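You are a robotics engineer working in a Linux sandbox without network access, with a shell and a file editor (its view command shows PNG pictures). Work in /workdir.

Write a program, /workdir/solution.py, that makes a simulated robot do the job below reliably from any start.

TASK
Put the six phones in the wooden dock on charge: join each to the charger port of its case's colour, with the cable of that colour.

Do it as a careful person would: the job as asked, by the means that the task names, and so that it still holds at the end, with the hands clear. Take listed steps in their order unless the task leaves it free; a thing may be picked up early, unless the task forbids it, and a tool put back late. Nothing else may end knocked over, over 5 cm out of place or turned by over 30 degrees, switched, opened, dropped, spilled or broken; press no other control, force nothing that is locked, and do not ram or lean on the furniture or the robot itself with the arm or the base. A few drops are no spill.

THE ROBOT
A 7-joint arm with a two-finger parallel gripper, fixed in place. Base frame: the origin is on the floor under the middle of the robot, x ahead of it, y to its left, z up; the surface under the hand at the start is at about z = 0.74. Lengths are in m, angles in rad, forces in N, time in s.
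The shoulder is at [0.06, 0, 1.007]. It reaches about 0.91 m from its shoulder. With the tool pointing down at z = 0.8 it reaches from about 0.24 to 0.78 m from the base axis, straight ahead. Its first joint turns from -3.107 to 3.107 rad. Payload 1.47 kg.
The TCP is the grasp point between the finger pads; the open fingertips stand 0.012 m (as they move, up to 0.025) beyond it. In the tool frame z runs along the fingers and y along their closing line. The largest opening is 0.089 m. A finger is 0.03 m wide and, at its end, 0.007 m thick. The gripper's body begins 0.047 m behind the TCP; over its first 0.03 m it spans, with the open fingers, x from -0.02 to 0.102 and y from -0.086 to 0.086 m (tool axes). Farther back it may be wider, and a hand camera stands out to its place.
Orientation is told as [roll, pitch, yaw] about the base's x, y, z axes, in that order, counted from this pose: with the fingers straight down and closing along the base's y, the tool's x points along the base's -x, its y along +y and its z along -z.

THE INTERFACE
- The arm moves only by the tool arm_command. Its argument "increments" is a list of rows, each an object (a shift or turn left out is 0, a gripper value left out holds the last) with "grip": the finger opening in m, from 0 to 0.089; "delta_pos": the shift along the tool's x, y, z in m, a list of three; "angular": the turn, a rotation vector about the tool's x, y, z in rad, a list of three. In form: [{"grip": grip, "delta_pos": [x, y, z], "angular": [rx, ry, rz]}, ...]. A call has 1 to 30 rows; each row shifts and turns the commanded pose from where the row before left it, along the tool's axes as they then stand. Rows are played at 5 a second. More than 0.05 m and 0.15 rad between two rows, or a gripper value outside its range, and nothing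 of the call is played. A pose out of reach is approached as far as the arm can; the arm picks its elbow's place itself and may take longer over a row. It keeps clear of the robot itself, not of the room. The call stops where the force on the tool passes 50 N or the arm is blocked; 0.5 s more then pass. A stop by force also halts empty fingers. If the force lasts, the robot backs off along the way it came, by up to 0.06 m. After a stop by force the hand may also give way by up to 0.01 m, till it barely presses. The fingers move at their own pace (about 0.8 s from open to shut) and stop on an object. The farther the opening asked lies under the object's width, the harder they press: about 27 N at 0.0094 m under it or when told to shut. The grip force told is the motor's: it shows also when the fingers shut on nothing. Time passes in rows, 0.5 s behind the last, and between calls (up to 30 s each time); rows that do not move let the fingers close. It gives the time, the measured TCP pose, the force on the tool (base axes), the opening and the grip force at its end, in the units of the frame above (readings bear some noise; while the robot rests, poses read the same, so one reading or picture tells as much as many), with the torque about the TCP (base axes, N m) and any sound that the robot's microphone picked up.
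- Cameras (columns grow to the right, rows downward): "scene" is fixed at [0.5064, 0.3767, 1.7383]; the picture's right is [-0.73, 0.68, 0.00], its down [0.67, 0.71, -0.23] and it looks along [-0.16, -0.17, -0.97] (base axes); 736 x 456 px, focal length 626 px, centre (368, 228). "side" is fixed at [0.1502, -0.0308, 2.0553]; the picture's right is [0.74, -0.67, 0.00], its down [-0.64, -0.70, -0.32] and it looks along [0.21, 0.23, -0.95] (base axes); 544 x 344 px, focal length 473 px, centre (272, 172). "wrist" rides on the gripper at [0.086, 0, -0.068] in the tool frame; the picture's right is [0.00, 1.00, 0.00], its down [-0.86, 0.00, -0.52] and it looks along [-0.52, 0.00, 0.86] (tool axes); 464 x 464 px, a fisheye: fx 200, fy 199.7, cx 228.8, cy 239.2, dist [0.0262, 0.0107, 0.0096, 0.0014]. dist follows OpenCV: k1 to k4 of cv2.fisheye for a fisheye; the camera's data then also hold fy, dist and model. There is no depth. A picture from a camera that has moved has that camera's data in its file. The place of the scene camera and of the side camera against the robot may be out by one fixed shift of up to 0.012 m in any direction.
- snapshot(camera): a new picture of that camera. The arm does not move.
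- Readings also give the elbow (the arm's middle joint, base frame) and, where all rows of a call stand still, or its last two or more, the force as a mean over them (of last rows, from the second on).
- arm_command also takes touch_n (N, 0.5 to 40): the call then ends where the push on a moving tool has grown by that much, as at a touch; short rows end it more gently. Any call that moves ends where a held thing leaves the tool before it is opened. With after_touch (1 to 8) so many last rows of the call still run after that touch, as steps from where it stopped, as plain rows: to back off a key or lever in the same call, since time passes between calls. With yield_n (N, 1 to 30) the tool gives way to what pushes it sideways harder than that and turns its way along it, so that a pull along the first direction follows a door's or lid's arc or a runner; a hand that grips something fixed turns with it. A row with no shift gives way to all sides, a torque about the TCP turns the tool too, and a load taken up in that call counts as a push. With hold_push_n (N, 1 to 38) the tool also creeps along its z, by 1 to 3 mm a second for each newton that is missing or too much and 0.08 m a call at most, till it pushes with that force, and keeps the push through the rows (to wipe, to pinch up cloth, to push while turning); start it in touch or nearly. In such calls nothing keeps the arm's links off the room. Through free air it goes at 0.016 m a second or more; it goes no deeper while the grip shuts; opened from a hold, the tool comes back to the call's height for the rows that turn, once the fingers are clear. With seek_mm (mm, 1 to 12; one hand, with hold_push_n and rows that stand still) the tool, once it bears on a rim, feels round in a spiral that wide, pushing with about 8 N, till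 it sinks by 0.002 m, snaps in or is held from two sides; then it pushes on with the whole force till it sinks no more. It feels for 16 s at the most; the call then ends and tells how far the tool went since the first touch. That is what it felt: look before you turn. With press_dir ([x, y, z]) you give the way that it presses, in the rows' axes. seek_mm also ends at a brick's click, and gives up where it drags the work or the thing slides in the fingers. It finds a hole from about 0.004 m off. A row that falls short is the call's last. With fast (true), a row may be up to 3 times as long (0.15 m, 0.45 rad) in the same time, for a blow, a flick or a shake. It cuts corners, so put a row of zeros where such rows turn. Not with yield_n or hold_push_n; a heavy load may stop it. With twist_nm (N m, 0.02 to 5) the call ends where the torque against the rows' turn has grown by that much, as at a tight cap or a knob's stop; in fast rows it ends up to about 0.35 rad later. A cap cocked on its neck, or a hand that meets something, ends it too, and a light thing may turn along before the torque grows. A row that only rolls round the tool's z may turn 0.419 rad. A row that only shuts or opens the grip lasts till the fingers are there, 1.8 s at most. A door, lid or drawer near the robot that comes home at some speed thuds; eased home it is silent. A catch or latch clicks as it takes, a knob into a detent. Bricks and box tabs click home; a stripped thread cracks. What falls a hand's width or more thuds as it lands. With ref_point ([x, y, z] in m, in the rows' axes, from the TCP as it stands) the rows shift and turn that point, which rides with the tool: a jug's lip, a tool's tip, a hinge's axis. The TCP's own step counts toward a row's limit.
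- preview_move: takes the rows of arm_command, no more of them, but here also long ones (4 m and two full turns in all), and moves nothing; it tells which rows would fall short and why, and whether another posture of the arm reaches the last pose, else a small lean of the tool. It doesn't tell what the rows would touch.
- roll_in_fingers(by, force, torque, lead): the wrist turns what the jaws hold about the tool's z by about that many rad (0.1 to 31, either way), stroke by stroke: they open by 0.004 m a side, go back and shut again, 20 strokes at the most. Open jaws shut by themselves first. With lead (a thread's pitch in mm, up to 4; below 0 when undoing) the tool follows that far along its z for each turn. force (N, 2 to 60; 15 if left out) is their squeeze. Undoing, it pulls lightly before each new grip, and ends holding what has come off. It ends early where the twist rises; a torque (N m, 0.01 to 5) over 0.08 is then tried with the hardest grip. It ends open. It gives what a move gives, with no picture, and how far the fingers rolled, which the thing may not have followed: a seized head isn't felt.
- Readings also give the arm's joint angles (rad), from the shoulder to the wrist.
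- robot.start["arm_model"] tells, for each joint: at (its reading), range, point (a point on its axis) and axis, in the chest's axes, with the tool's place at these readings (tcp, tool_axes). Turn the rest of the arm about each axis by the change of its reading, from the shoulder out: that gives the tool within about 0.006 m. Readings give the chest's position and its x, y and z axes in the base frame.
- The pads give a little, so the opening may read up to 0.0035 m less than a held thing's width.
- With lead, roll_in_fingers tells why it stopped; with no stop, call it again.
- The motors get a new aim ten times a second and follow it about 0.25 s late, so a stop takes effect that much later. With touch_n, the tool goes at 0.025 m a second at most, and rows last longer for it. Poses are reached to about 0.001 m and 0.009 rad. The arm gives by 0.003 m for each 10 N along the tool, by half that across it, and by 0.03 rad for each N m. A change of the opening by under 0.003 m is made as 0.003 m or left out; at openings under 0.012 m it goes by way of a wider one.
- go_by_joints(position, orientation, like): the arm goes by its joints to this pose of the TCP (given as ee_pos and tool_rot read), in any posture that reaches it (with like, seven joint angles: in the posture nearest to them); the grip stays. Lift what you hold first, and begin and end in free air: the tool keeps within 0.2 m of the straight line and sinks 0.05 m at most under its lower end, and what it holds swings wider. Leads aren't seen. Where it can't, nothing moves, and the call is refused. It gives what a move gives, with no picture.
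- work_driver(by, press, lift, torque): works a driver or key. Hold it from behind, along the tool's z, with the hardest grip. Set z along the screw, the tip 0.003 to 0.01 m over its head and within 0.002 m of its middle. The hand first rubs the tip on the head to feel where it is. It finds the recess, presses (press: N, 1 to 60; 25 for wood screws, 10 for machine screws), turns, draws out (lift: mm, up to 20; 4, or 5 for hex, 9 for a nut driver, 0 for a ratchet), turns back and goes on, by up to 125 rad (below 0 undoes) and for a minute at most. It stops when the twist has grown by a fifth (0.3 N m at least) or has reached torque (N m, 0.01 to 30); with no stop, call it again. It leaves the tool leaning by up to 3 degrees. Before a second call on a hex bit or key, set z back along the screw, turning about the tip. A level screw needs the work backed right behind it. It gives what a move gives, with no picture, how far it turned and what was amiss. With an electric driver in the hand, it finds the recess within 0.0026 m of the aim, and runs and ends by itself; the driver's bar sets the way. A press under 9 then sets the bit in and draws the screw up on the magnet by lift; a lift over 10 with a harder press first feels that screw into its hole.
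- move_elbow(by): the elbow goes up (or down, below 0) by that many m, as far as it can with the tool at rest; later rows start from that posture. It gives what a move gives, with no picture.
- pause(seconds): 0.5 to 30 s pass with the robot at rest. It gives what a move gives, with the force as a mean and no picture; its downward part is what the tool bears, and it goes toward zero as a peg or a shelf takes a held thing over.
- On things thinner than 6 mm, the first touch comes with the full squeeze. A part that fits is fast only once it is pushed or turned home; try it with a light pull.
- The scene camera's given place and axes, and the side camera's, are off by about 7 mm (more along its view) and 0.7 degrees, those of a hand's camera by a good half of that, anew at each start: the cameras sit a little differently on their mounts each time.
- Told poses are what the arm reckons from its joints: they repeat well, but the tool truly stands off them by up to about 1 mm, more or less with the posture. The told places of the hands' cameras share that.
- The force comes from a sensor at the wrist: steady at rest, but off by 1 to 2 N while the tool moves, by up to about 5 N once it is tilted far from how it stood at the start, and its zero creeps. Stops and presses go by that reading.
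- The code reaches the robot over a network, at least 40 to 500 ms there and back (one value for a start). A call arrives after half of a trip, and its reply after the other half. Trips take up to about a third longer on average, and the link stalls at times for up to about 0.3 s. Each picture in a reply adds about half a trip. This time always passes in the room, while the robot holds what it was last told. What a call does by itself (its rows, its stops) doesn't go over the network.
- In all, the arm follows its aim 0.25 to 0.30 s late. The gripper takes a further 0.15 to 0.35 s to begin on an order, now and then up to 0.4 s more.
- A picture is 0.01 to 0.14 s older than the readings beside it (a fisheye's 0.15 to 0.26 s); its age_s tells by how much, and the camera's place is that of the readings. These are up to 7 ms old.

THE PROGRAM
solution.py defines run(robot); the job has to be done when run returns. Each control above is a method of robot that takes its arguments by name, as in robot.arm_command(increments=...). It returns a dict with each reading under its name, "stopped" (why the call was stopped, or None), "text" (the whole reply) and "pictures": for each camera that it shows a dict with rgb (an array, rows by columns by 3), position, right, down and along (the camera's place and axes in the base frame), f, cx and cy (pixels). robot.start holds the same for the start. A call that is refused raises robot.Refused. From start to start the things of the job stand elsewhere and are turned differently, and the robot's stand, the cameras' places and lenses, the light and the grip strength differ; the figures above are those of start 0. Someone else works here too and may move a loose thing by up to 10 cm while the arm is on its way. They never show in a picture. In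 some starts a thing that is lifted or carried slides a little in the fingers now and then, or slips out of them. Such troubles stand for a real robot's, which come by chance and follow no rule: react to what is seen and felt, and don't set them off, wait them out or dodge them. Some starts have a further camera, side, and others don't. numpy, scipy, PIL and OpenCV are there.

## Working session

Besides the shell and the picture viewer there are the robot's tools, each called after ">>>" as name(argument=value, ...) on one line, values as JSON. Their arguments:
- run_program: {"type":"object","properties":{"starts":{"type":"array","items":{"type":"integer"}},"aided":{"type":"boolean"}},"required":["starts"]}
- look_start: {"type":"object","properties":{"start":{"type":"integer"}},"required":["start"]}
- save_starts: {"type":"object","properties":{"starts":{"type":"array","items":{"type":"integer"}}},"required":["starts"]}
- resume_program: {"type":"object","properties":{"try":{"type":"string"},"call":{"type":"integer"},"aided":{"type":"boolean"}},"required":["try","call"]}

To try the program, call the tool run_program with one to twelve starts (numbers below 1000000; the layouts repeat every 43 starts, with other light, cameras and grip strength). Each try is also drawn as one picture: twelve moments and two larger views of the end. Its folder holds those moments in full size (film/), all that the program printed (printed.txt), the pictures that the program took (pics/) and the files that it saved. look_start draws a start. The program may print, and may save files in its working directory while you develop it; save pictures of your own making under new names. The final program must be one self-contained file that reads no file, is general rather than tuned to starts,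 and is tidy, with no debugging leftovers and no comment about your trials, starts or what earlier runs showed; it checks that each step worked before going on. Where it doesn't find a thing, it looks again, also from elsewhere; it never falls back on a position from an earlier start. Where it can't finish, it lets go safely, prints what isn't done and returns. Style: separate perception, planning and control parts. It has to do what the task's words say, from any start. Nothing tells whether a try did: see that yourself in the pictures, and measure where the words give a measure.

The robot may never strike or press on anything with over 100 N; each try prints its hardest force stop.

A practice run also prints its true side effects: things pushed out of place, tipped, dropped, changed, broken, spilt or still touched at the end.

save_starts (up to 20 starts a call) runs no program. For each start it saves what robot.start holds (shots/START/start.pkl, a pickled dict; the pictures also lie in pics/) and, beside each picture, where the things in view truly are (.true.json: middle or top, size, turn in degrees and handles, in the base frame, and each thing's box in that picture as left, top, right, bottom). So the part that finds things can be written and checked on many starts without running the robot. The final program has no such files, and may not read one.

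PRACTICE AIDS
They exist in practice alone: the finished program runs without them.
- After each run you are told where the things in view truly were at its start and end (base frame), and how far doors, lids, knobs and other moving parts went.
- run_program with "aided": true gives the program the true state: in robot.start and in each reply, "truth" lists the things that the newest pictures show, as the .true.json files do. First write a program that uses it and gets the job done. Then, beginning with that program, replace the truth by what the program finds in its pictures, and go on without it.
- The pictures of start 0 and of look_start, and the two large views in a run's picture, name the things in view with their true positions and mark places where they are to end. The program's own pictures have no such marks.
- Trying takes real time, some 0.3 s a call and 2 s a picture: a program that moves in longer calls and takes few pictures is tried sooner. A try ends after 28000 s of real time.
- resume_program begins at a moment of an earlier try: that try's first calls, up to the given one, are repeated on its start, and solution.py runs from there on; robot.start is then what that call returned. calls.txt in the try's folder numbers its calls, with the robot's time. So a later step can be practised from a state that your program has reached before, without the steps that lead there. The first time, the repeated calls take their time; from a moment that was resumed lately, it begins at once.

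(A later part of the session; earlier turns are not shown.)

>>> run_program(starts=[23,24,25,26,27,28,29,30,31,32,33,34], aided=true)

```text
start 23: the program ran to its end; ended at 2819 s after 1788 calls; force stops 0; side effects: none; picture: runs/020_start23/film.png
truly, at the start (base frame, m): green usb cable middle [0.321, 0.305, 0.742]; green wide plug middle [0.308, 0.387, 0.744], turned -6.0 degrees; green narrow plug middle [0.352, 0.382, 0.744], turned -6.0 degrees; black usb cable middle [0.366, 0.357, 0.747]; black wide plug middle [0.416, 0.422, 0.744], turned -53.0 degrees; black narrow plug middle [0.443, 0.387, 0.744], turned -53.0 degrees; red usb cable middle [0.412, 0.24, 0.742]; red wide plug middle [0.478, 0.298, 0.744], turned -58.0 degrees; red narrow plug middle [0.482, 0.265, 0.744], turned -50.0 degrees; white usb cable middle [0.508, 0.195, 0.742]; white wide plug middle [0.562, 0.258, 0.744], turned -52.0 degrees; white narrow plug middle [0.587, 0.224, 0.744], turned -58.0 degrees; yellow usb cable middle [0.596, 0.185, 0.742]; yellow wide plug middle [0.651, 0.249, 0.744], turned -56.0 degrees; yellow narrow plug middle [0.675, 0.212, 0.744], turned -56.0 degrees; blue usb cable middle [0.664, 0.039, 0.742]
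truly, at the end (base frame, m): green usb cable middle [0.534, 0.325, 0.766]; green wide plug middle [0.549, 0.393, 0.762], turned -45.0 degrees; green narrow plug middle [0.603, 0.383, 0.797], turned -45.0 degrees; black usb cable middle [0.722, 0.135, 0.77]; black wide plug middle [0.74, 0.203, 0.762], turned -45.0 degrees; black narrow plug middle [0.793, 0.192, 0.797], turned -45.0 degrees; red usb cable middle [0.407, 0.451, 0.768]; red wide plug middle [0.422, 0.521, 0.762], turned -45.0 degrees; red narrow plug middle [0.475, 0.511, 0.797], turned -45.0 degrees; white usb cable middle [0.661, 0.198, 0.769]; white wide plug middle [0.677, 0.266, 0.763], turned -45.0 degrees; white narrow plug middle [0.73, 0.256, 0.797], turned -45.0 degrees; yellow usb cable middle [0.431, 0.384, 0.749]; yellow wide plug middle [0.486, 0.457, 0.762], turned -45.0 degrees; yellow narrow plug middle [0.503, 0.405, 0.747], turned -47.0 degrees; blue usb cable middle [0.596, 0.261, 0.768]
Not done. These plugs are not in: yellow narrow.

start 24: the program ran to its end; ended at 1121 s after 657 calls; force stops 0; side effects: none; picture: runs/020_start24/film.png
truly, at the start (base frame, m): green usb cable middle [0.277, 0.453, 0.742]; green wide plug middle [0.339, 0.509, 0.744], turned -63.0 degrees; green narrow plug middle [0.359, 0.469, 0.744], turned -63.0 degrees; black usb cable middle [0.333, 0.329, 0.742]; black wide plug middle [0.402, 0.375, 0.744], turned -71.0 degrees; black narrow plug middle [0.416, 0.334, 0.744], turned -71.0 degrees; red usb cable middle [0.371, 0.199, 0.742]; red wide plug middle [0.438, 0.25, 0.744], turned -69.0 degrees; red narrow plug middle [0.454, 0.209, 0.744], turned -69.0 degrees; white usb cable middle [0.47, 0.152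, 0.742]; white wide plug middle [0.527, 0.212, 0.744], turned -59.0 degrees; white narrow plug middle [0.55, 0.175, 0.744], turned -59.0 degrees; yellow usb cable middle [0.526, 0.058, 0.742]; yellow wide plug middle [0.569, 0.13, 0.744], turned -45.0 degrees; yellow narrow plug middle [0.598, 0.1, 0.744], turned -46.0 degrees; blue usb cable middle [0.622, 0.066, 0.742]
truly, at the end (base frame, m): green usb cable middle [0.497, 0.289, 0.77]; green wide plug middle [0.514, 0.359, 0.762], turned -45.0 degrees; green narrow plug middle [0.567, 0.347, 0.797], turned -45.0 degrees; black usb cable middle [0.681, 0.105, 0.767]; black wide plug middle [0.705, 0.167, 0.762], turned -45.0 degrees; black narrow plug middle [0.759, 0.157, 0.797], turned -45.0 degrees; red usb cable middle [0.371, 0.417, 0.768]; red wide plug middle [0.387, 0.486, 0.762], turned -45.0 degrees; red narrow plug middle [0.44, 0.476, 0.797], turned -45.0 degrees; white usb cable middle [0.627, 0.163, 0.763]; white wide plug middle [0.641, 0.231, 0.762], turned -45.0 degrees; white narrow plug middle [0.694, 0.22, 0.797], turned -45.0 degrees; yellow usb cable middle [0.435, 0.353, 0.768]; yellow wide plug middle [0.45, 0.422, 0.762], turned -45.0 degrees; yellow narrow plug middle [0.504, 0.412, 0.797], turned -45.0 degrees; blue usb cable middle [0.561, 0.226, 0.768]
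All six phones are on charge.

start 25: the program ran to its end; ended at 1415 s after 973 calls; force stops 0; side effects: none; picture: runs/020_start25/film.png
truly, at the start (base frame, m): green usb cable middle [0.399, 0.206, 0.742]; green wide plug middle [0.481, 0.194, 0.744], turned -114.0 degrees; green narrow plug middle [0.464, 0.153, 0.744], turned -114.0 degrees; black usb cable middle [0.307, 0.04, 0.742]; black wide plug middle [0.371, 0.093, 0.744], turned -66.0 degrees; black narrow plug middle [0.389, 0.053, 0.744], turned -66.0 degrees; red usb cable middle [0.367, -0.02, 0.742]; red wide plug middle [0.451, -0.016, 0.744], turned -103.0 degrees; red narrow plug middle [0.441, -0.059, 0.744], turned -103.0 degrees; white usb cable middle [0.3, -0.102, 0.742]; white wide plug middle [0.38, -0.079, 0.744], turned -89.0 degrees; white narrow plug middle [0.381, -0.123, 0.744], turned -89.0 degrees; yellow usb cable middle [0.383, -0.227, 0.742]; yellow wide plug middle [0.453, -0.181, 0.744], turned -72.0 degrees; yellow narrow plug middle [0.467, -0.222, 0.744], turned -72.0 degrees; blue usb cable middle [0.388, -0.329, 0.742]
truly, at the end (base frame, m): green usb cable middle [0.456, -0.046, 0.768]; green wide plug middle [0.517, -0.01, 0.762], turned -90.0 degrees; green narrow plug middle [0.547, -0.055, 0.797], turned -90.0 degrees; black usb cable middle [0.458, -0.309, 0.784]; black wide plug middle [0.517, -0.28, 0.762], turned 90.0 degrees; black narrow plug middle [0.547, -0.324, 0.797], turned 90.0 degrees; red usb cable middle [0.457, 0.132, 0.767]; red wide plug middle [0.517, 0.17, 0.763], turned -90.0 degrees; red narrow plug middle [0.548, 0.125, 0.797], turned -90.0 degrees; white usb cable middle [0.458, -0.227, 0.763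]; white wide plug middle [0.517, -0.19, 0.762], turned -90.0 degrees; white narrow plug middle [0.547, -0.235, 0.797], turned -90.0 degrees; yellow usb cable middle [0.456, 0.043, 0.768]; yellow wide plug middle [0.517, 0.08, 0.762], turned -90.0 degrees; yellow narrow plug middle [0.546, 0.036, 0.797], turned -90.0 degrees; blue usb cable middle [0.457, -0.137, 0.768]
All six phones are on charge.

start 26: the program ran to its end; ended at 2247 s after 1559 calls; force stops 0; side effects: none; picture: runs/020_start26/film.png
truly, at the start (base frame, m): green usb cable middle [0.267, 0.339, 0.742]; green wide plug middle [0.324, 0.4, 0.744], turned -59.0 degrees; green narrow plug middle [0.347, 0.362, 0.744], turned -59.0 degrees; black usb cable middle [0.316, 0.246, 0.742]; black wide plug middle [0.372, 0.307, 0.744], turned -58.0 degrees; black narrow plug middle [0.396, 0.27, 0.744], turned -58.0 degrees; red usb cable middle [0.425, 0.209, 0.742]; red wide plug middle [0.489, 0.263, 0.744], turned -66.0 degrees; red narrow plug middle [0.507, 0.223, 0.744], turned -66.0 degrees; white usb cable middle [0.502, 0.096, 0.742]; white wide plug middle [0.55, 0.164, 0.744], turned -50.0 degrees; white narrow plug middle [0.578, 0.131, 0.744], turned -50.0 degrees; yellow usb cable middle [0.481, 0.026, 0.743]; yellow wide plug middle [0.505, 0.106, 0.745], turned -33.0 degrees; yellow narrow plug middle [0.543, 0.083, 0.744], turned -33.0 degrees; blue usb cable middle [0.684, -0.028, 0.742]
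truly, at the end (base frame, m): green usb cable middle [0.497, 0.219, 0.768]; green wide plug middle [0.514, 0.287, 0.763], turned -45.0 degrees; green narrow plug middle [0.566, 0.277, 0.797], turned -45.0 degrees; black usb cable middle [0.654, 0.024, 0.747]; black wide plug middle [0.705, 0.097, 0.762], turned -45.0 degrees; black narrow plug middle [0.725, 0.053, 0.744], turned -45.0 degrees; red usb cable middle [0.372, 0.348, 0.763]; red wide plug middle [0.387, 0.415, 0.762], turned -45.0 degrees; red narrow plug middle [0.44, 0.405, 0.798], turned -45.0 degrees; white usb cable middle [0.623, 0.097, 0.786]; white wide plug middle [0.641, 0.16, 0.762], turned 135.0 degrees; white narrow plug middle [0.695, 0.15, 0.797], turned 135.0 degrees; yellow usb cable middle [0.433, 0.282, 0.769]; yellow wide plug middle [0.45, 0.351, 0.763], turned -45.0 degrees; yellow narrow plug middle [0.503, 0.342, 0.797], turned -45.0 degrees; blue usb cable middle [0.56, 0.152, 0.777]
Not done. These plugs are not in: black narrow.

start 27: the program ran to its end; ended at 1222 s after 742 calls; force stops 0; side effects: none; picture: runs/020_start27/film.png
truly, at the start (base frame, m): green usb cable middle [0.186, 0.399, 0.742]; green wide plug middle [0.246, 0.457, 0.744], turned -62.0 degrees; green narrow plug middle [0.267, 0.418, 0.744], turned -62.0 degrees; black usb cable middle [0.24, 0.295, 0.742]; black wide plug middle [0.31, 0.339, 0.744], turned -73.0 degrees; black narrow plug middle [0.323, 0.297, 0.744], turned -73.0 degrees; red usb cable middle [0.344, 0.2, 0.742]; red wide plug middle [0.371, 0.281, 0.744], turned -32.0 degrees; red narrow plug middle [0.403, 0.255, 0.744], turned -32.0 degrees; white usb cable middle [0.399, 0.151, 0.744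]; white wide plug middle [0.438, 0.224, 0.744], turned -43.0 degrees; white narrow plug middle [0.465, 0.199, 0.745], turned -38.0 degrees; yellow usb cable middle [0.474, 0.16, 0.742]; yellow wide plug middle [0.546, 0.208, 0.744], turned -79.0 degrees; yellow narrow plug middle [0.554, 0.165, 0.744], turned -79.0 degrees; blue usb cable middle [0.589, -0.016, 0.742]
truly, at the end (base frame, m): green usb cable middle [0.427, 0.289, 0.769]; green wide plug middle [0.443, 0.358, 0.763], turned -45.0 degrees; green narrow plug middle [0.497, 0.348, 0.797], turned -45.0 degrees; black usb cable middle [0.617, 0.099, 0.768]; black wide plug middle [0.634, 0.168, 0.762], turned -45.0 degrees; black narrow plug middle [0.688, 0.157, 0.797], turned -45.0 degrees; red usb cable middle [0.301, 0.418, 0.764]; red wide plug middle [0.316, 0.486, 0.762], turned -45.0 degrees; red narrow plug middle [0.369, 0.475, 0.797], turned -45.0 degrees; white usb cable middle [0.554, 0.162, 0.767]; white wide plug middle [0.571, 0.231, 0.762], turned -45.0 degrees; white narrow plug middle [0.624, 0.22, 0.796], turned -45.0 degrees; yellow usb cable middle [0.374, 0.35, 0.762]; yellow wide plug middle [0.379, 0.422, 0.761], turned -45.0 degrees; yellow narrow plug middle [0.433, 0.412, 0.797], turned -45.0 degrees; blue usb cable middle [0.491, 0.226, 0.765]
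All six phones are on charge.

start 28: the program ran to its end; ended at 1923 s after 1249 calls; force stops 0; side effects: none; picture: runs/020_start28/film.png
truly, at the start (base frame, m): green usb cable middle [0.291, 0.308, 0.742]; green wide plug middle [0.343, 0.374, 0.744], turned -54.0 degrees; green narrow plug middle [0.369, 0.339, 0.744], turned -54.0 degrees; black usb cable middle [0.321, 0.201, 0.742]; black wide plug middle [0.356, 0.276, 0.744], turned -40.0 degrees; black narrow plug middle [0.39, 0.248, 0.744], turned -40.0 degrees; red usb cable middle [0.4, 0.135, 0.742]; red wide plug middle [0.454, 0.199, 0.744], turned -56.0 degrees; red narrow plug middle [0.479, 0.163, 0.744], turned -56.0 degrees; white usb cable middle [0.483, 0.04, 0.742]; white wide plug middle [0.509, 0.119, 0.744], turned -34.0 degrees; white narrow plug middle [0.546, 0.095, 0.744], turned -34.0 degrees; yellow usb cable middle [0.563, -0.04, 0.742]; yellow wide plug middle [0.572, 0.043, 0.744], turned -21.0 degrees; yellow narrow plug middle [0.613, 0.028, 0.744], turned -21.0 degrees; blue usb cable middle [0.695, -0.022, 0.742]
truly, at the end (base frame, m): green usb cable middle [0.499, 0.218, 0.766]; green wide plug middle [0.514, 0.288, 0.763], turned -45.0 degrees; green narrow plug middle [0.568, 0.277, 0.796], turned -44.0 degrees; black usb cable middle [0.689, 0.028, 0.768]; black wide plug middle [0.705, 0.097, 0.763], turned -45.0 degrees; black narrow plug middle [0.759, 0.087, 0.797], turned -45.0 degrees; red usb cable middle [0.372, 0.348, 0.762]; red wide plug middle [0.387, 0.415, 0.762], turned -45.0 degrees; red narrow plug middle [0.44, 0.405, 0.797], turned -45.0 degrees; white usb cable middle [0.625, 0.092, 0.768]; white wide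 plug middle [0.641, 0.16, 0.763], turned -45.0 degrees; white narrow plug middle [0.695, 0.15, 0.797], turned -45.0 degrees; yellow usb cable middle [0.38, 0.314, 0.755]; yellow wide plug middle [0.45, 0.351, 0.763], turned 135.0 degrees; yellow narrow plug middle [0.436, 0.358, 0.748], turned 124.0 degrees; blue usb cable middle [0.561, 0.155, 0.768]
Not done. These plugs are not in: yellow narrow.

start 29: the program ran to its end; ended at 3002 s after 1886 calls; force stops 0; side effects: none; picture: runs/020_start29/film.png
truly, at the start (base frame, m): green usb cable middle [0.189, 0.377, 0.742]; green wide plug middle [0.254, 0.429, 0.744], turned -67.0 degrees; green narrow plug middle [0.271, 0.388, 0.744], turned -67.0 degrees; black usb cable middle [0.337, 0.21, 0.742]; black wide plug middle [0.33, 0.293, 0.744], turned -10.0 degrees; black narrow plug middle [0.373, 0.285, 0.744], turned -10.0 degrees; red usb cable middle [0.351, 0.173, 0.744]; red wide plug middle [0.409, 0.239, 0.745], turned -58.0 degrees; red narrow plug middle [0.439, 0.178, 0.744], turned -73.0 degrees; white usb cable middle [0.49, 0.136, 0.742]; white wide plug middle [0.527, 0.211, 0.744], turned -42.0 degrees; white narrow plug middle [0.56, 0.182, 0.744], turned -42.0 degrees; yellow usb cable middle [0.427, 0.048, 0.742]; yellow wide plug middle [0.501, 0.088, 0.744], turned -77.0 degrees; yellow narrow plug middle [0.511, 0.045, 0.744], turned -77.0 degrees; blue usb cable middle [0.572, 0.037, 0.742]
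truly, at the end (base frame, m): green usb cable middle [0.427, 0.264, 0.752]; green wide plug middle [0.479, 0.323, 0.762], turned -45.0 degrees; green narrow plug middle [0.425, 0.344, 0.748], turned 3.0 degrees; black usb cable middle [0.655, 0.065, 0.763]; black wide plug middle [0.67, 0.132, 0.762], turned -45.0 degrees; black narrow plug middle [0.723, 0.122, 0.797], turned -45.0 degrees; red usb cable middle [0.336, 0.381, 0.767]; red wide plug middle [0.351, 0.45, 0.762], turned -44.0 degrees; red narrow plug middle [0.405, 0.44, 0.797], turned -45.0 degrees; white usb cable middle [0.589, 0.127, 0.767]; white wide plug middle [0.606, 0.196, 0.762], turned -45.0 degrees; white narrow plug middle [0.659, 0.185, 0.797], turned -45.0 degrees; yellow usb cable middle [0.363, 0.32, 0.747]; yellow wide plug middle [0.415, 0.387, 0.762], turned -45.0 degrees; yellow narrow plug middle [0.419, 0.371, 0.744], turned -31.0 degrees; blue usb cable middle [0.533, 0.186, 0.769]
Not done. These plugs are not in: yellow narrow, green narrow.

start 30: the program ran to its end; ended at 1753 s after 1222 calls; force stops 0; side effects: none; picture: runs/020_start30/film.png
truly, at the start (base frame, m): green usb cable middle [0.183, 0.449, 0.742]; green wide plug middle [0.203, 0.53, 0.744], turned -29.0 degrees; green narrow plug middle [0.241, 0.51, 0.744], turned -29.0 degrees; black usb cable middle [0.253, 0.36, 0.742]; black wide plug middle [0.304, 0.425, 0.744], turned -54.0 degrees; black narrow plug middle [0.331, 0.39, 0.744], turned -54.0 degrees; red usb cable middle [0.353, 0.292, 0.742]; red wide plug middle [0.394, 0.365, 0.744], turned -45.0 degrees; red narrow plug middle [0.426, 0.334, 0.744], turned -45.0 degrees; white usb cable middle [0.341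, 0.212, 0.742]; white wide plug middle [0.394, 0.277, 0.744], turned -54.0 degrees; white narrow plug middle [0.42, 0.241, 0.744], turned -54.0 degrees; yellow usb cable middle [0.469, 0.147, 0.742]; yellow wide plug middle [0.515, 0.218, 0.744], turned -48.0 degrees; yellow narrow plug middle [0.544, 0.185, 0.744], turned -48.0 degrees; blue usb cable middle [0.482, 0.006, 0.742]
truly, at the end (base frame, m): green usb cable middle [0.392, 0.325, 0.768]; green wide plug middle [0.408, 0.394, 0.761], turned -45.0 degrees; green narrow plug middle [0.462, 0.383, 0.797], turned -45.0 degrees; black usb cable middle [0.585, 0.135, 0.763]; black wide plug middle [0.599, 0.203, 0.762], turned -45.0 degrees; black narrow plug middle [0.653, 0.193, 0.797], turned -45.0 degrees; red usb cable middle [0.265, 0.454, 0.762]; red wide plug middle [0.281, 0.521, 0.762], turned -45.0 degrees; red narrow plug middle [0.334, 0.511, 0.796], turned -45.0 degrees; white usb cable middle [0.519, 0.197, 0.769]; white wide plug middle [0.535, 0.266, 0.762], turned -45.0 degrees; white narrow plug middle [0.588, 0.255, 0.797], turned -45.0 degrees; yellow usb cable middle [0.273, 0.423, 0.758]; yellow wide plug middle [0.344, 0.457, 0.762], turned 135.0 degrees; yellow narrow plug middle [0.328, 0.464, 0.753], turned 121.0 degrees; blue usb cable middle [0.455, 0.261, 0.768]
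Not done. These plugs are not in: yellow narrow.

start 31: the program ran to its end; ended at 1363 s after 997 calls; force stops 0; side effects: none; picture: runs/020_start31/film.png
truly, at the start (base frame, m): green usb cable middle [0.242, 0.387, 0.744]; green wide plug middle [0.292, 0.455, 0.744], turned -52.0 degrees; green narrow plug middle [0.319, 0.419, 0.745], turned -51.0 degrees; black usb cable middle [0.309, 0.403, 0.742]; black wide plug middle [0.368, 0.463, 0.744], turned -60.0 degrees; black narrow plug middle [0.39, 0.425, 0.744], turned -60.0 degrees; red usb cable middle [0.388, 0.293, 0.742]; red wide plug middle [0.443, 0.357, 0.744], turned -56.0 degrees; red narrow plug middle [0.467, 0.321, 0.744], turned -56.0 degrees; white usb cable middle [0.496, 0.259, 0.742]; white wide plug middle [0.56, 0.313, 0.744], turned -65.0 degrees; white narrow plug middle [0.579, 0.273, 0.744], turned -65.0 degrees; yellow usb cable middle [0.587, 0.127, 0.742]; yellow wide plug middle [0.59, 0.211, 0.744], turned -17.0 degrees; yellow narrow plug middle [0.632, 0.199, 0.744], turned -17.0 degrees; blue usb cable middle [0.679, 0.035, 0.742]
truly, at the end (base frame, m): green usb cable middle [0.5, 0.361, 0.765]; green wide plug middle [0.513, 0.429, 0.762], turned -45.0 degrees; green narrow plug middle [0.568, 0.419, 0.797], turned -45.0 degrees; black usb cable middle [0.688, 0.169, 0.769]; black wide plug middle [0.705, 0.238, 0.762], turned -45.0 degrees; black narrow plug middle [0.758, 0.227, 0.797], turned -45.0 degrees; red usb cable middle [0.374, 0.487, 0.766]; red wide plug middle [0.387, 0.556, 0.763], turned -45.0 degrees; red narrow plug middle [0.441, 0.546, 0.797], turned -45.0 degrees; white usb cable middle [0.626, 0.233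, 0.768]; white wide plug middle [0.641, 0.302, 0.762], turned -45.0 degrees; white narrow plug middle [0.695, 0.291, 0.797], turned -45.0 degrees; yellow usb cable middle [0.436, 0.423, 0.765]; yellow wide plug middle [0.45, 0.492, 0.762], turned -43.0 degrees; yellow narrow plug middle [0.504, 0.483, 0.797], turned -45.0 degrees; blue usb cable middle [0.561, 0.296, 0.768]
Not done. These plugs are not in: black wide.

start 32: the program ran to its end; ended at 1623 s after 1144 calls; force stops 0; side effects: none; picture: runs/020_start32/film.png
truly, at the start (base frame, m): green usb cable middle [0.354, 0.145, 0.742]; green wide plug middle [0.437, 0.136, 0.744], turned -111.0 degrees; green narrow plug middle [0.421, 0.095, 0.744], turned -111.0 degrees; black usb cable middle [0.384, 0.004, 0.742]; black wide plug middle [0.455, 0.048, 0.744], turned -74.0 degrees; black narrow plug middle [0.467, 0.006, 0.744], turned -74.0 degrees; red usb cable middle [0.373, -0.09, 0.742]; red wide plug middle [0.446, -0.049, 0.744], turned -76.0 degrees; red narrow plug middle [0.456, -0.091, 0.744], turned -76.0 degrees; white usb cable middle [0.407, -0.255, 0.744]; white wide plug middle [0.456, -0.194, 0.744], turned -56.0 degrees; white narrow plug middle [0.481, -0.23, 0.744], turned -56.0 degrees; yellow usb cable middle [0.29, -0.26, 0.742]; yellow wide plug middle [0.371, -0.284, 0.744], turned -122.0 degrees; yellow narrow plug middle [0.348, -0.321, 0.744], turned -122.0 degrees; blue usb cable middle [0.403, -0.401, 0.742]
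truly, at the end (base frame, m): green usb cable middle [0.458, -0.147, 0.763]; green wide plug middle [0.517, -0.11, 0.762], turned -90.0 degrees; green narrow plug middle [0.546, -0.155, 0.797], turned -90.0 degrees; black usb cable middle [0.458, -0.417, 0.766]; black wide plug middle [0.517, -0.38, 0.763], turned -90.0 degrees; black narrow plug middle [0.548, -0.425, 0.796], turned -89.0 degrees; red usb cable middle [0.465, 0.029, 0.754]; red wide plug middle [0.514, 0.101, 0.744], turned -57.0 degrees; red narrow plug middle [0.547, 0.025, 0.796], turned -90.0 degrees; white usb cable middle [0.459, -0.323, 0.77]; white wide plug middle [0.517, -0.29, 0.762], turned -90.0 degrees; white narrow plug middle [0.548, -0.335, 0.797], turned -90.0 degrees; yellow usb cable middle [0.457, -0.043, 0.784]; yellow wide plug middle [0.517, -0.02, 0.762], turned 91.0 degrees; yellow narrow plug middle [0.548, -0.065, 0.797], turned 90.0 degrees; blue usb cable middle [0.458, -0.237, 0.765]
Not done. These plugs are not in: red wide.

start 33: the program ran to its end; ended at 2252 s after 1639 calls; force stops 0; side effects: none; picture: runs/020_start33/film.png
truly, at the start (base frame, m): green usb cable middle [0.284, 0.413, 0.742]; green wide plug middle [0.332, 0.481, 0.744], turned -51.0 degrees; green narrow plug middle [0.36, 0.447, 0.744], turned -51.0 degrees; black usb cable middle [0.374, 0.308, 0.742]; black wide plug middle [0.371, 0.386, 0.744], turned -18.0 degrees; black narrow plug middle [0.417, 0.386, 0.744], turned -17.0 degrees; red usb cable middle [0.402, 0.292, 0.745]; red wide plug middle [0.468, 0.344, 0.745], turned -67.0 degrees; red narrow plug middle [0.484, 0.303, 0.744], turned -67.0 degrees; white usb cable middle [0.388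, 0.197, 0.742]; white wide plug middle [0.444, 0.259, 0.744], turned -57.0 degrees; white narrow plug middle [0.468, 0.222, 0.744], turned -57.0 degrees; yellow usb cable middle [0.485, 0.176, 0.742]; yellow wide plug middle [0.559, 0.213, 0.744], turned -79.0 degrees; yellow narrow plug middle [0.568, 0.17, 0.744], turned -79.0 degrees; blue usb cable middle [0.632, -0.006, 0.742]
truly, at the end (base frame, m): green usb cable middle [0.517, 0.34, 0.763]; green wide plug middle [0.514, 0.358, 0.762], turned 135.0 degrees; green narrow plug middle [0.568, 0.347, 0.796], turned -44.0 degrees; black usb cable middle [0.69, 0.102, 0.78]; black wide plug middle [0.705, 0.167, 0.762], turned 137.0 degrees; black narrow plug middle [0.759, 0.157, 0.797], turned 135.0 degrees; red usb cable middle [0.373, 0.417, 0.761]; red wide plug middle [0.386, 0.485, 0.762], turned -45.0 degrees; red narrow plug middle [0.441, 0.475, 0.796], turned -42.0 degrees; white usb cable middle [0.625, 0.165, 0.764]; white wide plug middle [0.641, 0.231, 0.762], turned -45.0 degrees; white narrow plug middle [0.694, 0.221, 0.797], turned -45.0 degrees; yellow usb cable middle [0.515, 0.346, 0.783]; yellow wide plug middle [0.511, 0.345, 0.749], turned -81.0 degrees; yellow narrow plug middle [0.504, 0.41, 0.796], turned -42.0 degrees; blue usb cable middle [0.561, 0.225, 0.77]
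Not done. These plugs are not in: yellow wide, green wide.

start 34: the program ran to its end; ended at 887 s after 641 calls; force stops 0; side effects: none; picture: runs/020_start34/film.png
truly, at the start (base frame, m): green usb cable middle [0.238, 0.382, 0.742]; green wide plug middle [0.286, 0.45, 0.744], turned -51.0 degrees; green narrow plug middle [0.314, 0.416, 0.744], turned -51.0 degrees; black usb cable middle [0.364, 0.41, 0.742]; black wide plug middle [0.378, 0.492, 0.744], turned -25.0 degrees; black narrow plug middle [0.418, 0.474, 0.744], turned -25.0 degrees; red usb cable middle [0.434, 0.314, 0.742]; red wide plug middle [0.449, 0.396, 0.744], turned -26.0 degrees; red narrow plug middle [0.489, 0.377, 0.744], turned -26.0 degrees; white usb cable middle [0.454, 0.2, 0.742]; white wide plug middle [0.471, 0.283, 0.744], turned -25.0 degrees; white narrow plug middle [0.507, 0.264, 0.744], turned -25.0 degrees; yellow usb cable middle [0.485, 0.159, 0.744]; yellow wide plug middle [0.545, 0.219, 0.745], turned -59.0 degrees; yellow narrow plug middle [0.566, 0.18, 0.744], turned -60.0 degrees; blue usb cable middle [0.596, 0.197, 0.742]
truly, at the end (base frame, m): green usb cable middle [0.498, 0.361, 0.767]; green wide plug middle [0.514, 0.429, 0.762], turned -45.0 degrees; green narrow plug middle [0.567, 0.419, 0.797], turned -45.0 degrees; black usb cable middle [0.688, 0.169, 0.769]; black wide plug middle [0.705, 0.238, 0.762], turned -45.0 degrees; black narrow plug middle [0.758, 0.227, 0.797], turned -45.0 degrees; red usb cable middle [0.371, 0.489, 0.763]; red wide plug middle [0.387, 0.557, 0.762], turned -45.0 degrees; red narrow plug middle [0.439, 0.545, 0.798], turned -45.0 degrees; white usb cable middle [0.622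, 0.234, 0.77]; white wide plug middle [0.64, 0.302, 0.762], turned -48.0 degrees; white narrow plug middle [0.694, 0.291, 0.797], turned -45.0 degrees; yellow usb cable middle [0.434, 0.424, 0.768]; yellow wide plug middle [0.45, 0.493, 0.762], turned -45.0 degrees; yellow narrow plug middle [0.504, 0.483, 0.797], turned -45.0 degrees; blue usb cable middle [0.612, 0.303, 0.774]
All six phones are on charge.
```

```bash
cd /workdir; python3 dev/sm.py 020_start24 020_start25 020_start27 020_start34 020_start31 020_start32 | cut -c1-330
```

```text
== 020_start24
#31 park black w: | w[-81,-88,6] h-27 p2 r-10 0.99 <thud> DROP(#48 z[-137, -93, 251]) seat(black w -2.0 -0.01) seat(black n 16.0 0.09)
#62 join red w: | w[-144,-202,5] h-24 p-1 r-6 0.97 H9/7.1 | n[-29,-48,4] h-3 p4 r-1 0.98 DROP(#110 z[-38, -45, 78]) seat(red n 25.5 -0.12)
#125 join red n: | n[-20,-56,5] h-6 p2 r-2 0.98 H8/5.4
#162 join yellow w: | w[-137,-380,5] h-0 p2 r5 0.96 H9/7.5 | n[-30,-139,5] h-3 p6 r-1 0.95 H8/5.7
#233 park black w: | w[-243,82,5] h-144 p2 r-4 0.92
#269 park black w: | w[-172,-16,6] h135 p-2 r2 0.99
#304 park blue c: | c[-98,-460,1] h-23 p0 r0 1
#334 join black w: | w[-174,-39,7] h-3 p-2 r8 0.98 H11/7.6 | n[-35,-478,5] h-17 p2 r-8 0.98 H8/5.4
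#407 join green w: | w[-31,50,5] h-18 p1 r7 0.97 H9/7.1 | n[-31,-230,5] h-4 p4 r2 0.98 H8/3.8
#479 park white n: | n[-116,-335,6] h-13 p4 r-6 0.98
#513 join blue w: | w[-165,-420,5] h-1 p2 r8 0.97 H10/7.8 | n[-26,-317,5] h0 p3 r-1 0.98 H8/5.3
#583 join white w: | w[-189,-204,6] h-3 p-1 r5 0.97 H8/8.3 | n[-34,-408,8] h2 p-11 r-5 0.97 H7/4.9
== 020_start25
#31 park black w: | w[-159,-78,5] h24 p1 r5 0.98 <thud, thud> DROP(#48 z[-137, -83, 251]) seat(black w 1.0 0.0) seat(black n 13.5 0.09)
#62 join yellow w: | w[-78,-351,5] h17 p-1 r4 0.96 <thud> DROP(#76 z[-76, -342, 305]) seat(yellow w 0.5 0.0) seat(yellow n 2.5 0.0)
#90 park blue w: | w[-68,-462,5] h12 p-0 r12 0.97
#125 park blue w: | w[-176,-448,6] h-6 p-2 r12 0.98
#159 park red w: | w[-80,-186,6] h-13 p2 r6 0.97
#193 park red w: | w[-175,-8,6] h-6 p1 r6 0.97 T(lay_down)
#229 join yellow w: | w[-82,-348,5] h11 p-1 r3 0.96 H10/7.7 | n[-26,-142,6] h-1 p7 r-2 0.94 H8/5.3
#301 join blue w: | w[-176,-98,6] h-6 p-3 r10 0.98 H12/8.5 | n[-43,-316,4] h7 p-0 r5 0.97 H8/5.7
#377 park green c: | c[-100,-2,1] h-23 p0 r0 1
#407 join green w: | w[-167,-13,6] h-12 p-1 r5 0.95 T(take) !take failed 0.0256 seat(green w 1.0 0.0) seat(green n 18.0 -0.0)
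#435 join green w: | w[-167,-13,5] h-12 p2 r1 0.96 T(take) !take failed 0.0256 seat(green w 2.0 0.01) seat(green n 21.5 0.0)
#461 join red w: | w[-177,-448,6] h-6 p-3 r9 0.98 H11/7.3 | n[-26,-46,5] h-1 p4 r1 0.97 H8/5.2
#535 join black w: !no plug | n[-125,59,4] h11 p-0 r15 0.95 seat(black w 0.0 0.02) seat(black n 13.5 0.06)
#556 park black c: | c[-202,38,1] h30 p0 r0 1
#586 join black w: | w[-129,-68,7] h12 p9 r4 0.84 T(take) !take failed 0.0256 seat(black w 1.0 -0.0) seat(black n 13.5 0.06)
#612 join black w: | w[-129,-68,7] h11 p10 r2 0.83 T(take) !take failed 0.026 seat(black w 1.0 -0.0) seat(black n 13.5 0.05)
#639 park black c: | c[-170,-76,1] h7 p0 r0 1
#669 join black w: | w[-164,-120,7] h2 p7 r4 0.98 H12/7.5 !no plug seat(black n 13.5 0.05)
#721 join black n: | n[-26,-405,5] h-5 p5 r-2 0.95 H8/5.5
#762 park green c: | c[-208,-4,1] h-15 p0 r0 1
#792 join green w: | w[-164,-29,5] h-2 p1 r6 0.96 H10/8.2 | n[-36,-226,4] h10 p2 r1 0.97 H7/4.2
#864 park white n: | n[-151,-292,6] h1 p-1 r-2 0.98 held(-20.0 0.27 -0.0)
#898 join white w: | w[-164,-350,6] h2 p3 r8 0.98 H9/7.6 | n[-34,-408,8] h1 p-10 r-9 0.96 H8/4.6
== 020_start27
#31 park green w: | w[-84,29,6] h-17 p-0 r11 0.98 <thud> DROP(#46 z[-79, 20, 305]) seat(green w -3.0 0.01) seat(green n 19.0 0.0)
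#60 park white w: | w[-111,-272,8] h2 p3 r9 0.98 <thud> DROP(#74 z[-87, -270, 276]) seat(white w 8.0 -0.38) seat(white n 19.5 -0.01)
#88 park blue w: | w[-97,-520,6] h5 p2 r10 0.98 T(lay_down)
#123 park black c: | c[-174,-120,1] h-30 p0 r0 1
#154 join black w: | w[-167,-114,7] h-14 p4 r8 0.98 T(take) !take failed 0.0264 seat(black w -2.0 0.01) seat(black n 16.0 0.13)
#180 join black w: | w[-167,-113,6] h-15 p3 r9 0.98 T(take) !take failed 0.026 seat(black w 1.0 0.01) seat(black n 16.0 0.12)
#206 park black c: | c[-208,-102,1] h-15 p0 r0 1 T(take)
#237 park green w: | w[-90,21,6] h-25 p-1 r9 0.98
#272 join black w: | w[-164,-10,7] h-2 p2 r12 0.98 H12/7.4 | n[-36,-494,6] h7 p-0 r14 0.98 H10/4.9
#345 join yellow w: | w[-48,-358,6] h-34 p-3 r1 0.97 H12/8.2 | n[-28,-140,6] h-6 p7 r-1 0.96 H8/5.2
#418 join white w: | w[-113,-268,8] h-1 p3 r10 0.98 H8/8.3 | n[-30,-410,7] h-3 p4 r-5 0.97 H8/5.9
#489 join blue w: | w[-175,-499,6] h-4 p-1 r11 0.98 H11/8.5 | n[-29,-316,6] h1 p5 r1 0.98 H8/5.0
#561 park red n: | n[-114,-224,4] h13 p0 r5 0.98 T(lay_down)
#595 join green w: | w[-176,-88,6] h-6 p-0 r8 0.98 T(take) H10/7.3 | n[-26,-228,6] h0 p5 r-3 0.98 H8/5.4
#668 join red w: | w[-191,-205,6] h-6 p2 r9 0.98 H11/8.1 | n[-31,-46,8] h1 p-7 r-3 0.96 H8/5.2
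== 020_start34
#31 join black w: | w[-65,-40,5] h19 p2 r4 0.97 H8/6.6 | n[-29,-498,4] h-3 p2 r-0 0.97 H8/5.2
#101 join yellow w: | w[-141,-350,5] h-14 p1 r2 0.96 H9/7.4 | n[-32,-141,4] h-5 p4 r-2 0.94 DROP(#147 z[-44, -140, 50]) seat(yellow n 3.0 0.0)
#162 join yellow n: | n[-31,-144,4] h-7 p4 r-0 0.94 H9/5.6
#199 join blue w: | w[-46,-374,4] h-37 p1 r0 0.97 H9/7.4 | n[-21,-321,4] h-14 p1 r0 0.98 H8/5.6
#272 park green w: | w[-160,-4,5] h-6 p0 r5 0.95 <thud> DROP(#288 z[-137, 6, 286]) seat(green w 5.0 0.0) seat(green n 20.0 -0.0)
#302 park green c: | c[-202,70,1] h0 p0 r0 1 !take failed 0.0048 seat(green w 10.0 0.01) seat(green n 21.5 -0.0)
#327 park green c: | c[-212,70,1] h0 p0 r0 1
#358 park white c: | c[-190,-314,1] h22 p0 r0 1
#388 join white w: | w[-124,-380,6] h-12 p2 r-14 0.98 H15/6.9 | n[-32,-411,5] h-3 p3 r-9 0.97 H8/5.5
#463 park red n: | n[-67,-199,4] h19 p1 r4 0.97
#497 join green w: | w[-153,20,5] h-13 p1 r4 0.96 H8/7.0 | n[-36,-223,4] h13 p1 r0 0.97 H8/5.4
#568 join red w: | w[-188,-183,5] h-5 p0 r4 0.96 H9/7.8 | n[-33,-44,7] h3 p-11 r-3 0.97 H8/4.1
== 020_start31
#31 join black w: | w[-92,-52,6] h-16 p3 r13 0.96 <thud> DROP(#49 z[-5, -452, 193]) seat(black w 10.0 0.01) seat(black n 14.5 0.14)
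#63 join red w: | w[-115,-180,6] h-11 p-0 r9 0.97 <thud> DROP(#79 z[22, -4, 285]) seat(red w 0.0 0.04) seat(red n -2.0 0.0)
#93 park white w: | w[-62,-295,7] h-20 p3 r7 0.98
#127 join black w: | w[-65,-343,6] h-15 p-1 r12 0.95 H11/8.5 | n[-24,-495,6] h1 p3 r-10 0.93 S13/0.5 H8/4.7
#206 park yellow w: | w[-116,-390,6] h27 p-3 r4 0.92
#240 join white w: | w[-176,-209,7] h-6 p-3 r17 0.97 H9/6.9 | n[-32,-409,6] h-5 p3 r5 0.97 H8/5.4
#311 park yellow w: | w[-175,-389,6] h-5 p-1 r7 0.95
#347 join yellow w: | w[-176,-320,6] h-7 p-3 r8 0.95 T(take) H9/6.8 | n[-25,-137,6] h1 p6 r2 0.94 H9/6.4
#419 park red c: | c[-54,36,1] h-45 p0 r0 1 !take failed 0.0049 seat(red w -1.0 0.03) seat(red n -3.0 0.0)
#444 park blue c: | c[-142,-538,1] h22 p0 r0 1
#474 join blue w: | w[-170,-460,6] h-1 p0 r13 0.97 H8/7.4 | n[-29,-319,6] h-2 p5 r5 0.98 H8/5.8
#545 park red c: | c[-108,86,1] h-53 p0 r0 1 seat(red w 0.5 -0.0) seat(red n 3.5 0.0)
#574 join red w: | w[-129,-158,19] h-14 p12 r16 0.76 !take failed 0.0091 seat(red w 5.5 -0.0) seat(red n 0.0 0.0)
#603 join red w: | w[-128,-158,17] h-19 p38 r-82 0.77 seat(red w 0.0 -0.0) seat(red n 25.5 0.0)
#620 join red w: | w[-129,-158,16] h-19 p37 r-82 0.78 seat(red w 3.0 0.01) seat(red n 2.5 0.0)
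#637 park red c: | c[-216,-158,1] h0 p0 r0 1 T(take) !take failed 0.0 seat(red w 3.0 0.01) seat(red n -2.0 0.0)
#662 park green n: | n[-103,-90,5] h18 p-1 r7 0.96 T(take)
#697 park red n: | w[-131,-159,17] h-24 p33 r-55 0.77 | w[-131,-159,17] h-25 p33 r-56 0.77 seat(red w -3.0 0.0) seat(red n 0.0 -0.0)
#718 join red w: | w[-131,-158,12] h-15 p14 r-82 0.77 seat(red w -3.0 -0.0) seat(red n 0.5 0.0)
#735 join green w: | w[-163,-182,6] h3 p-0 r11 0.96 H8/7.3 | n[-32,-228,8] h5 p-4 r2 0.94 S14/0.4 S15/0.3 S15/0.4 I20/3.5 seat(green n 4.0 0.61) H9/3.3
#849 park red c: | c[-198,-140,1] h-8 p0 r0 1 T(take)
#879 join red w: | w[-143,-54,7] h-6 p-3 r9 0.97 H8/7.6 | n[-27,-42,5] h7 p4 r1 0.97 H8/5.4 seat(black w 3.5 0.26) seat(black w 8.5 0.19) seat(yellow w 2.0 0.28) seat(black w 2.5 0.23) seat(black w 5.0 0.22) S20/0.5 seat(black w 7.5 0.18)
== 020_start32
#31 park blue w: | w[-51,-436,6] h10 p3 r12 0.97
#65 join black w: | w[-75,-24,7] h15 p4 r9 0.97 <thud> DROP(#80 z[-74, -292, 356]) seat(black w -2.0 0.02) seat(black n 17.5 0.07)
#94 join white w: | w[-74,-264,8] h34 p-2 r4 0.98 H10/8.8 | n[-42,-404,8] h-4 p4 r-9 0.97 S11/0.3 S15/0.2 S14/0.4 H8/5.6
#198 join blue w: | w[-176,-439,7] h-5 p-1 r12 0.98 <thud> DROP(#214 z[-73, -275, 356]) seat(blue w 5.5 0.0) seat(blue n 9.5 0.0)
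#228 join black w: | w[-97,-216,7] h-43 p-4 r-3 0.96 H12/8.5 | n[-33,-504,6] h-4 p-0 r5 0.96 H8/5.7
#305 join red w: | w[-85,-120,6] h13 p3 r8 0.98 H10/7.7 | n[-29,-51,6] h-4 p5 r-3 0.97 H8/5.4
#377 join blue w: | w[-141,-198,6] h-49 p-6 r4 0.96 H12/7.4 | n[-26,-319,6] h-1 p5 r-3 0.98 H8/5.9
#451 park yellow c: | c[-194,-332,1] h-30 p0 r0 1 T(take)
#482 join yellow w: | w[-164,-309,6] h2 p4 r6 0.97 T(take) !take failed 0.0259 seat(yellow w 0.0 0.01) seat(yellow n -1.5 0.01)
#508 join yellow w: | w[-164,-309,7] h2 p4 r5 0.97 T(take) !take failed 0.0259 seat(yellow w 3.0 0.01) seat(yellow n 5.0 -0.0)
#534 park yellow c: | c[-238,-314,1] h7 p0 r0 1 T(take)
#564 join yellow w: | w[-135,-370,6] h22 p-4 r2 0.81 T(take) !take failed 0.0259 seat(yellow w 3.0 0.0) seat(yellow n 2.0 0.0)
#592 join yellow w: | w[-135,-370,5] h22 p-3 r1 0.81 T(take) !take failed 0.024 seat(yellow w 7.5 0.0) seat(yellow n 2.5 0.0)
#618 park yellow c: | c[-190,-390,1] h7 p0 r0 1
#648 join yellow w: | w[-151,-418,6] h13 p4 r4 0.98 H8/7.1 !no plug seat(yellow n 2.5 0.0)
#699 join yellow n: | n[-23,-19,7] h4 p13 r4 0.95 T(take) !take failed 0.0218 seat(yellow n 1.0 0.01)
#724 park green n: | n[-108,24,5] h-21 p-2 r7 0.97
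#759 join green w: | w[-163,56,6] h2 p3 r16 0.97 H9/8.3 | n[-34,-226,8] h2 p-10 r-3 0.96 H8/3.9
#832 redo yellow w: seat(yellow n 1.5 0.0) <pop> H8/7.7 !no plug seat(yellow n 4.0 -0.0)
#880 join yellow n: | n[-24,-20,7] h3 p11 r2 0.93 T(take) <pop> !take failed 0.0218 seat(yellow n 2.0 0.0)
#905 redo yellow w: seat(yellow n 5.0 0.0) <pop> H8/7.9 !no plug seat(yellow n 3.0 0.0)
#952 join yellow n: | n[-24,-29,7] h2 p-0 r-3 0.93 held(-4.5 0.74 0.72) H6/4.4 seat(red w -3.0 -0.15) seat(red w 10.0 -0.0) seat(red w -3.0 -0.21)
#1003 join red w: | w[-17,29,7] h34 p-2 r-7 0.96 T(take) !take failed 0.0259 seat(red w -3.0 -0.17)
#1029 join red w: | w[-16,30,6] h34 p-2 r-7 0.96 T(take) !take failed 0.0256 seat(red w -3.0 -0.17)
#1054 join red w: | w[-16,30,7] h34 p-3 r1 0.96 T(take) !take failed 0.0256 seat(red w -3.0 -0.17)
#1079 join red w: | w[-16,29,7] h34 p-3 r-6 0.96 T(take) !take failed 0.0256 seat(red w 5.5 -0.16)
#1105 join red w: | w[-16,30,6] h34 p-2 r-8 0.96 T(take) !take failed 0.0256 seat(red w -3.0 -0.15) seat(black w 1.0 0.28) seat(red w -3.0 -0.18)
```

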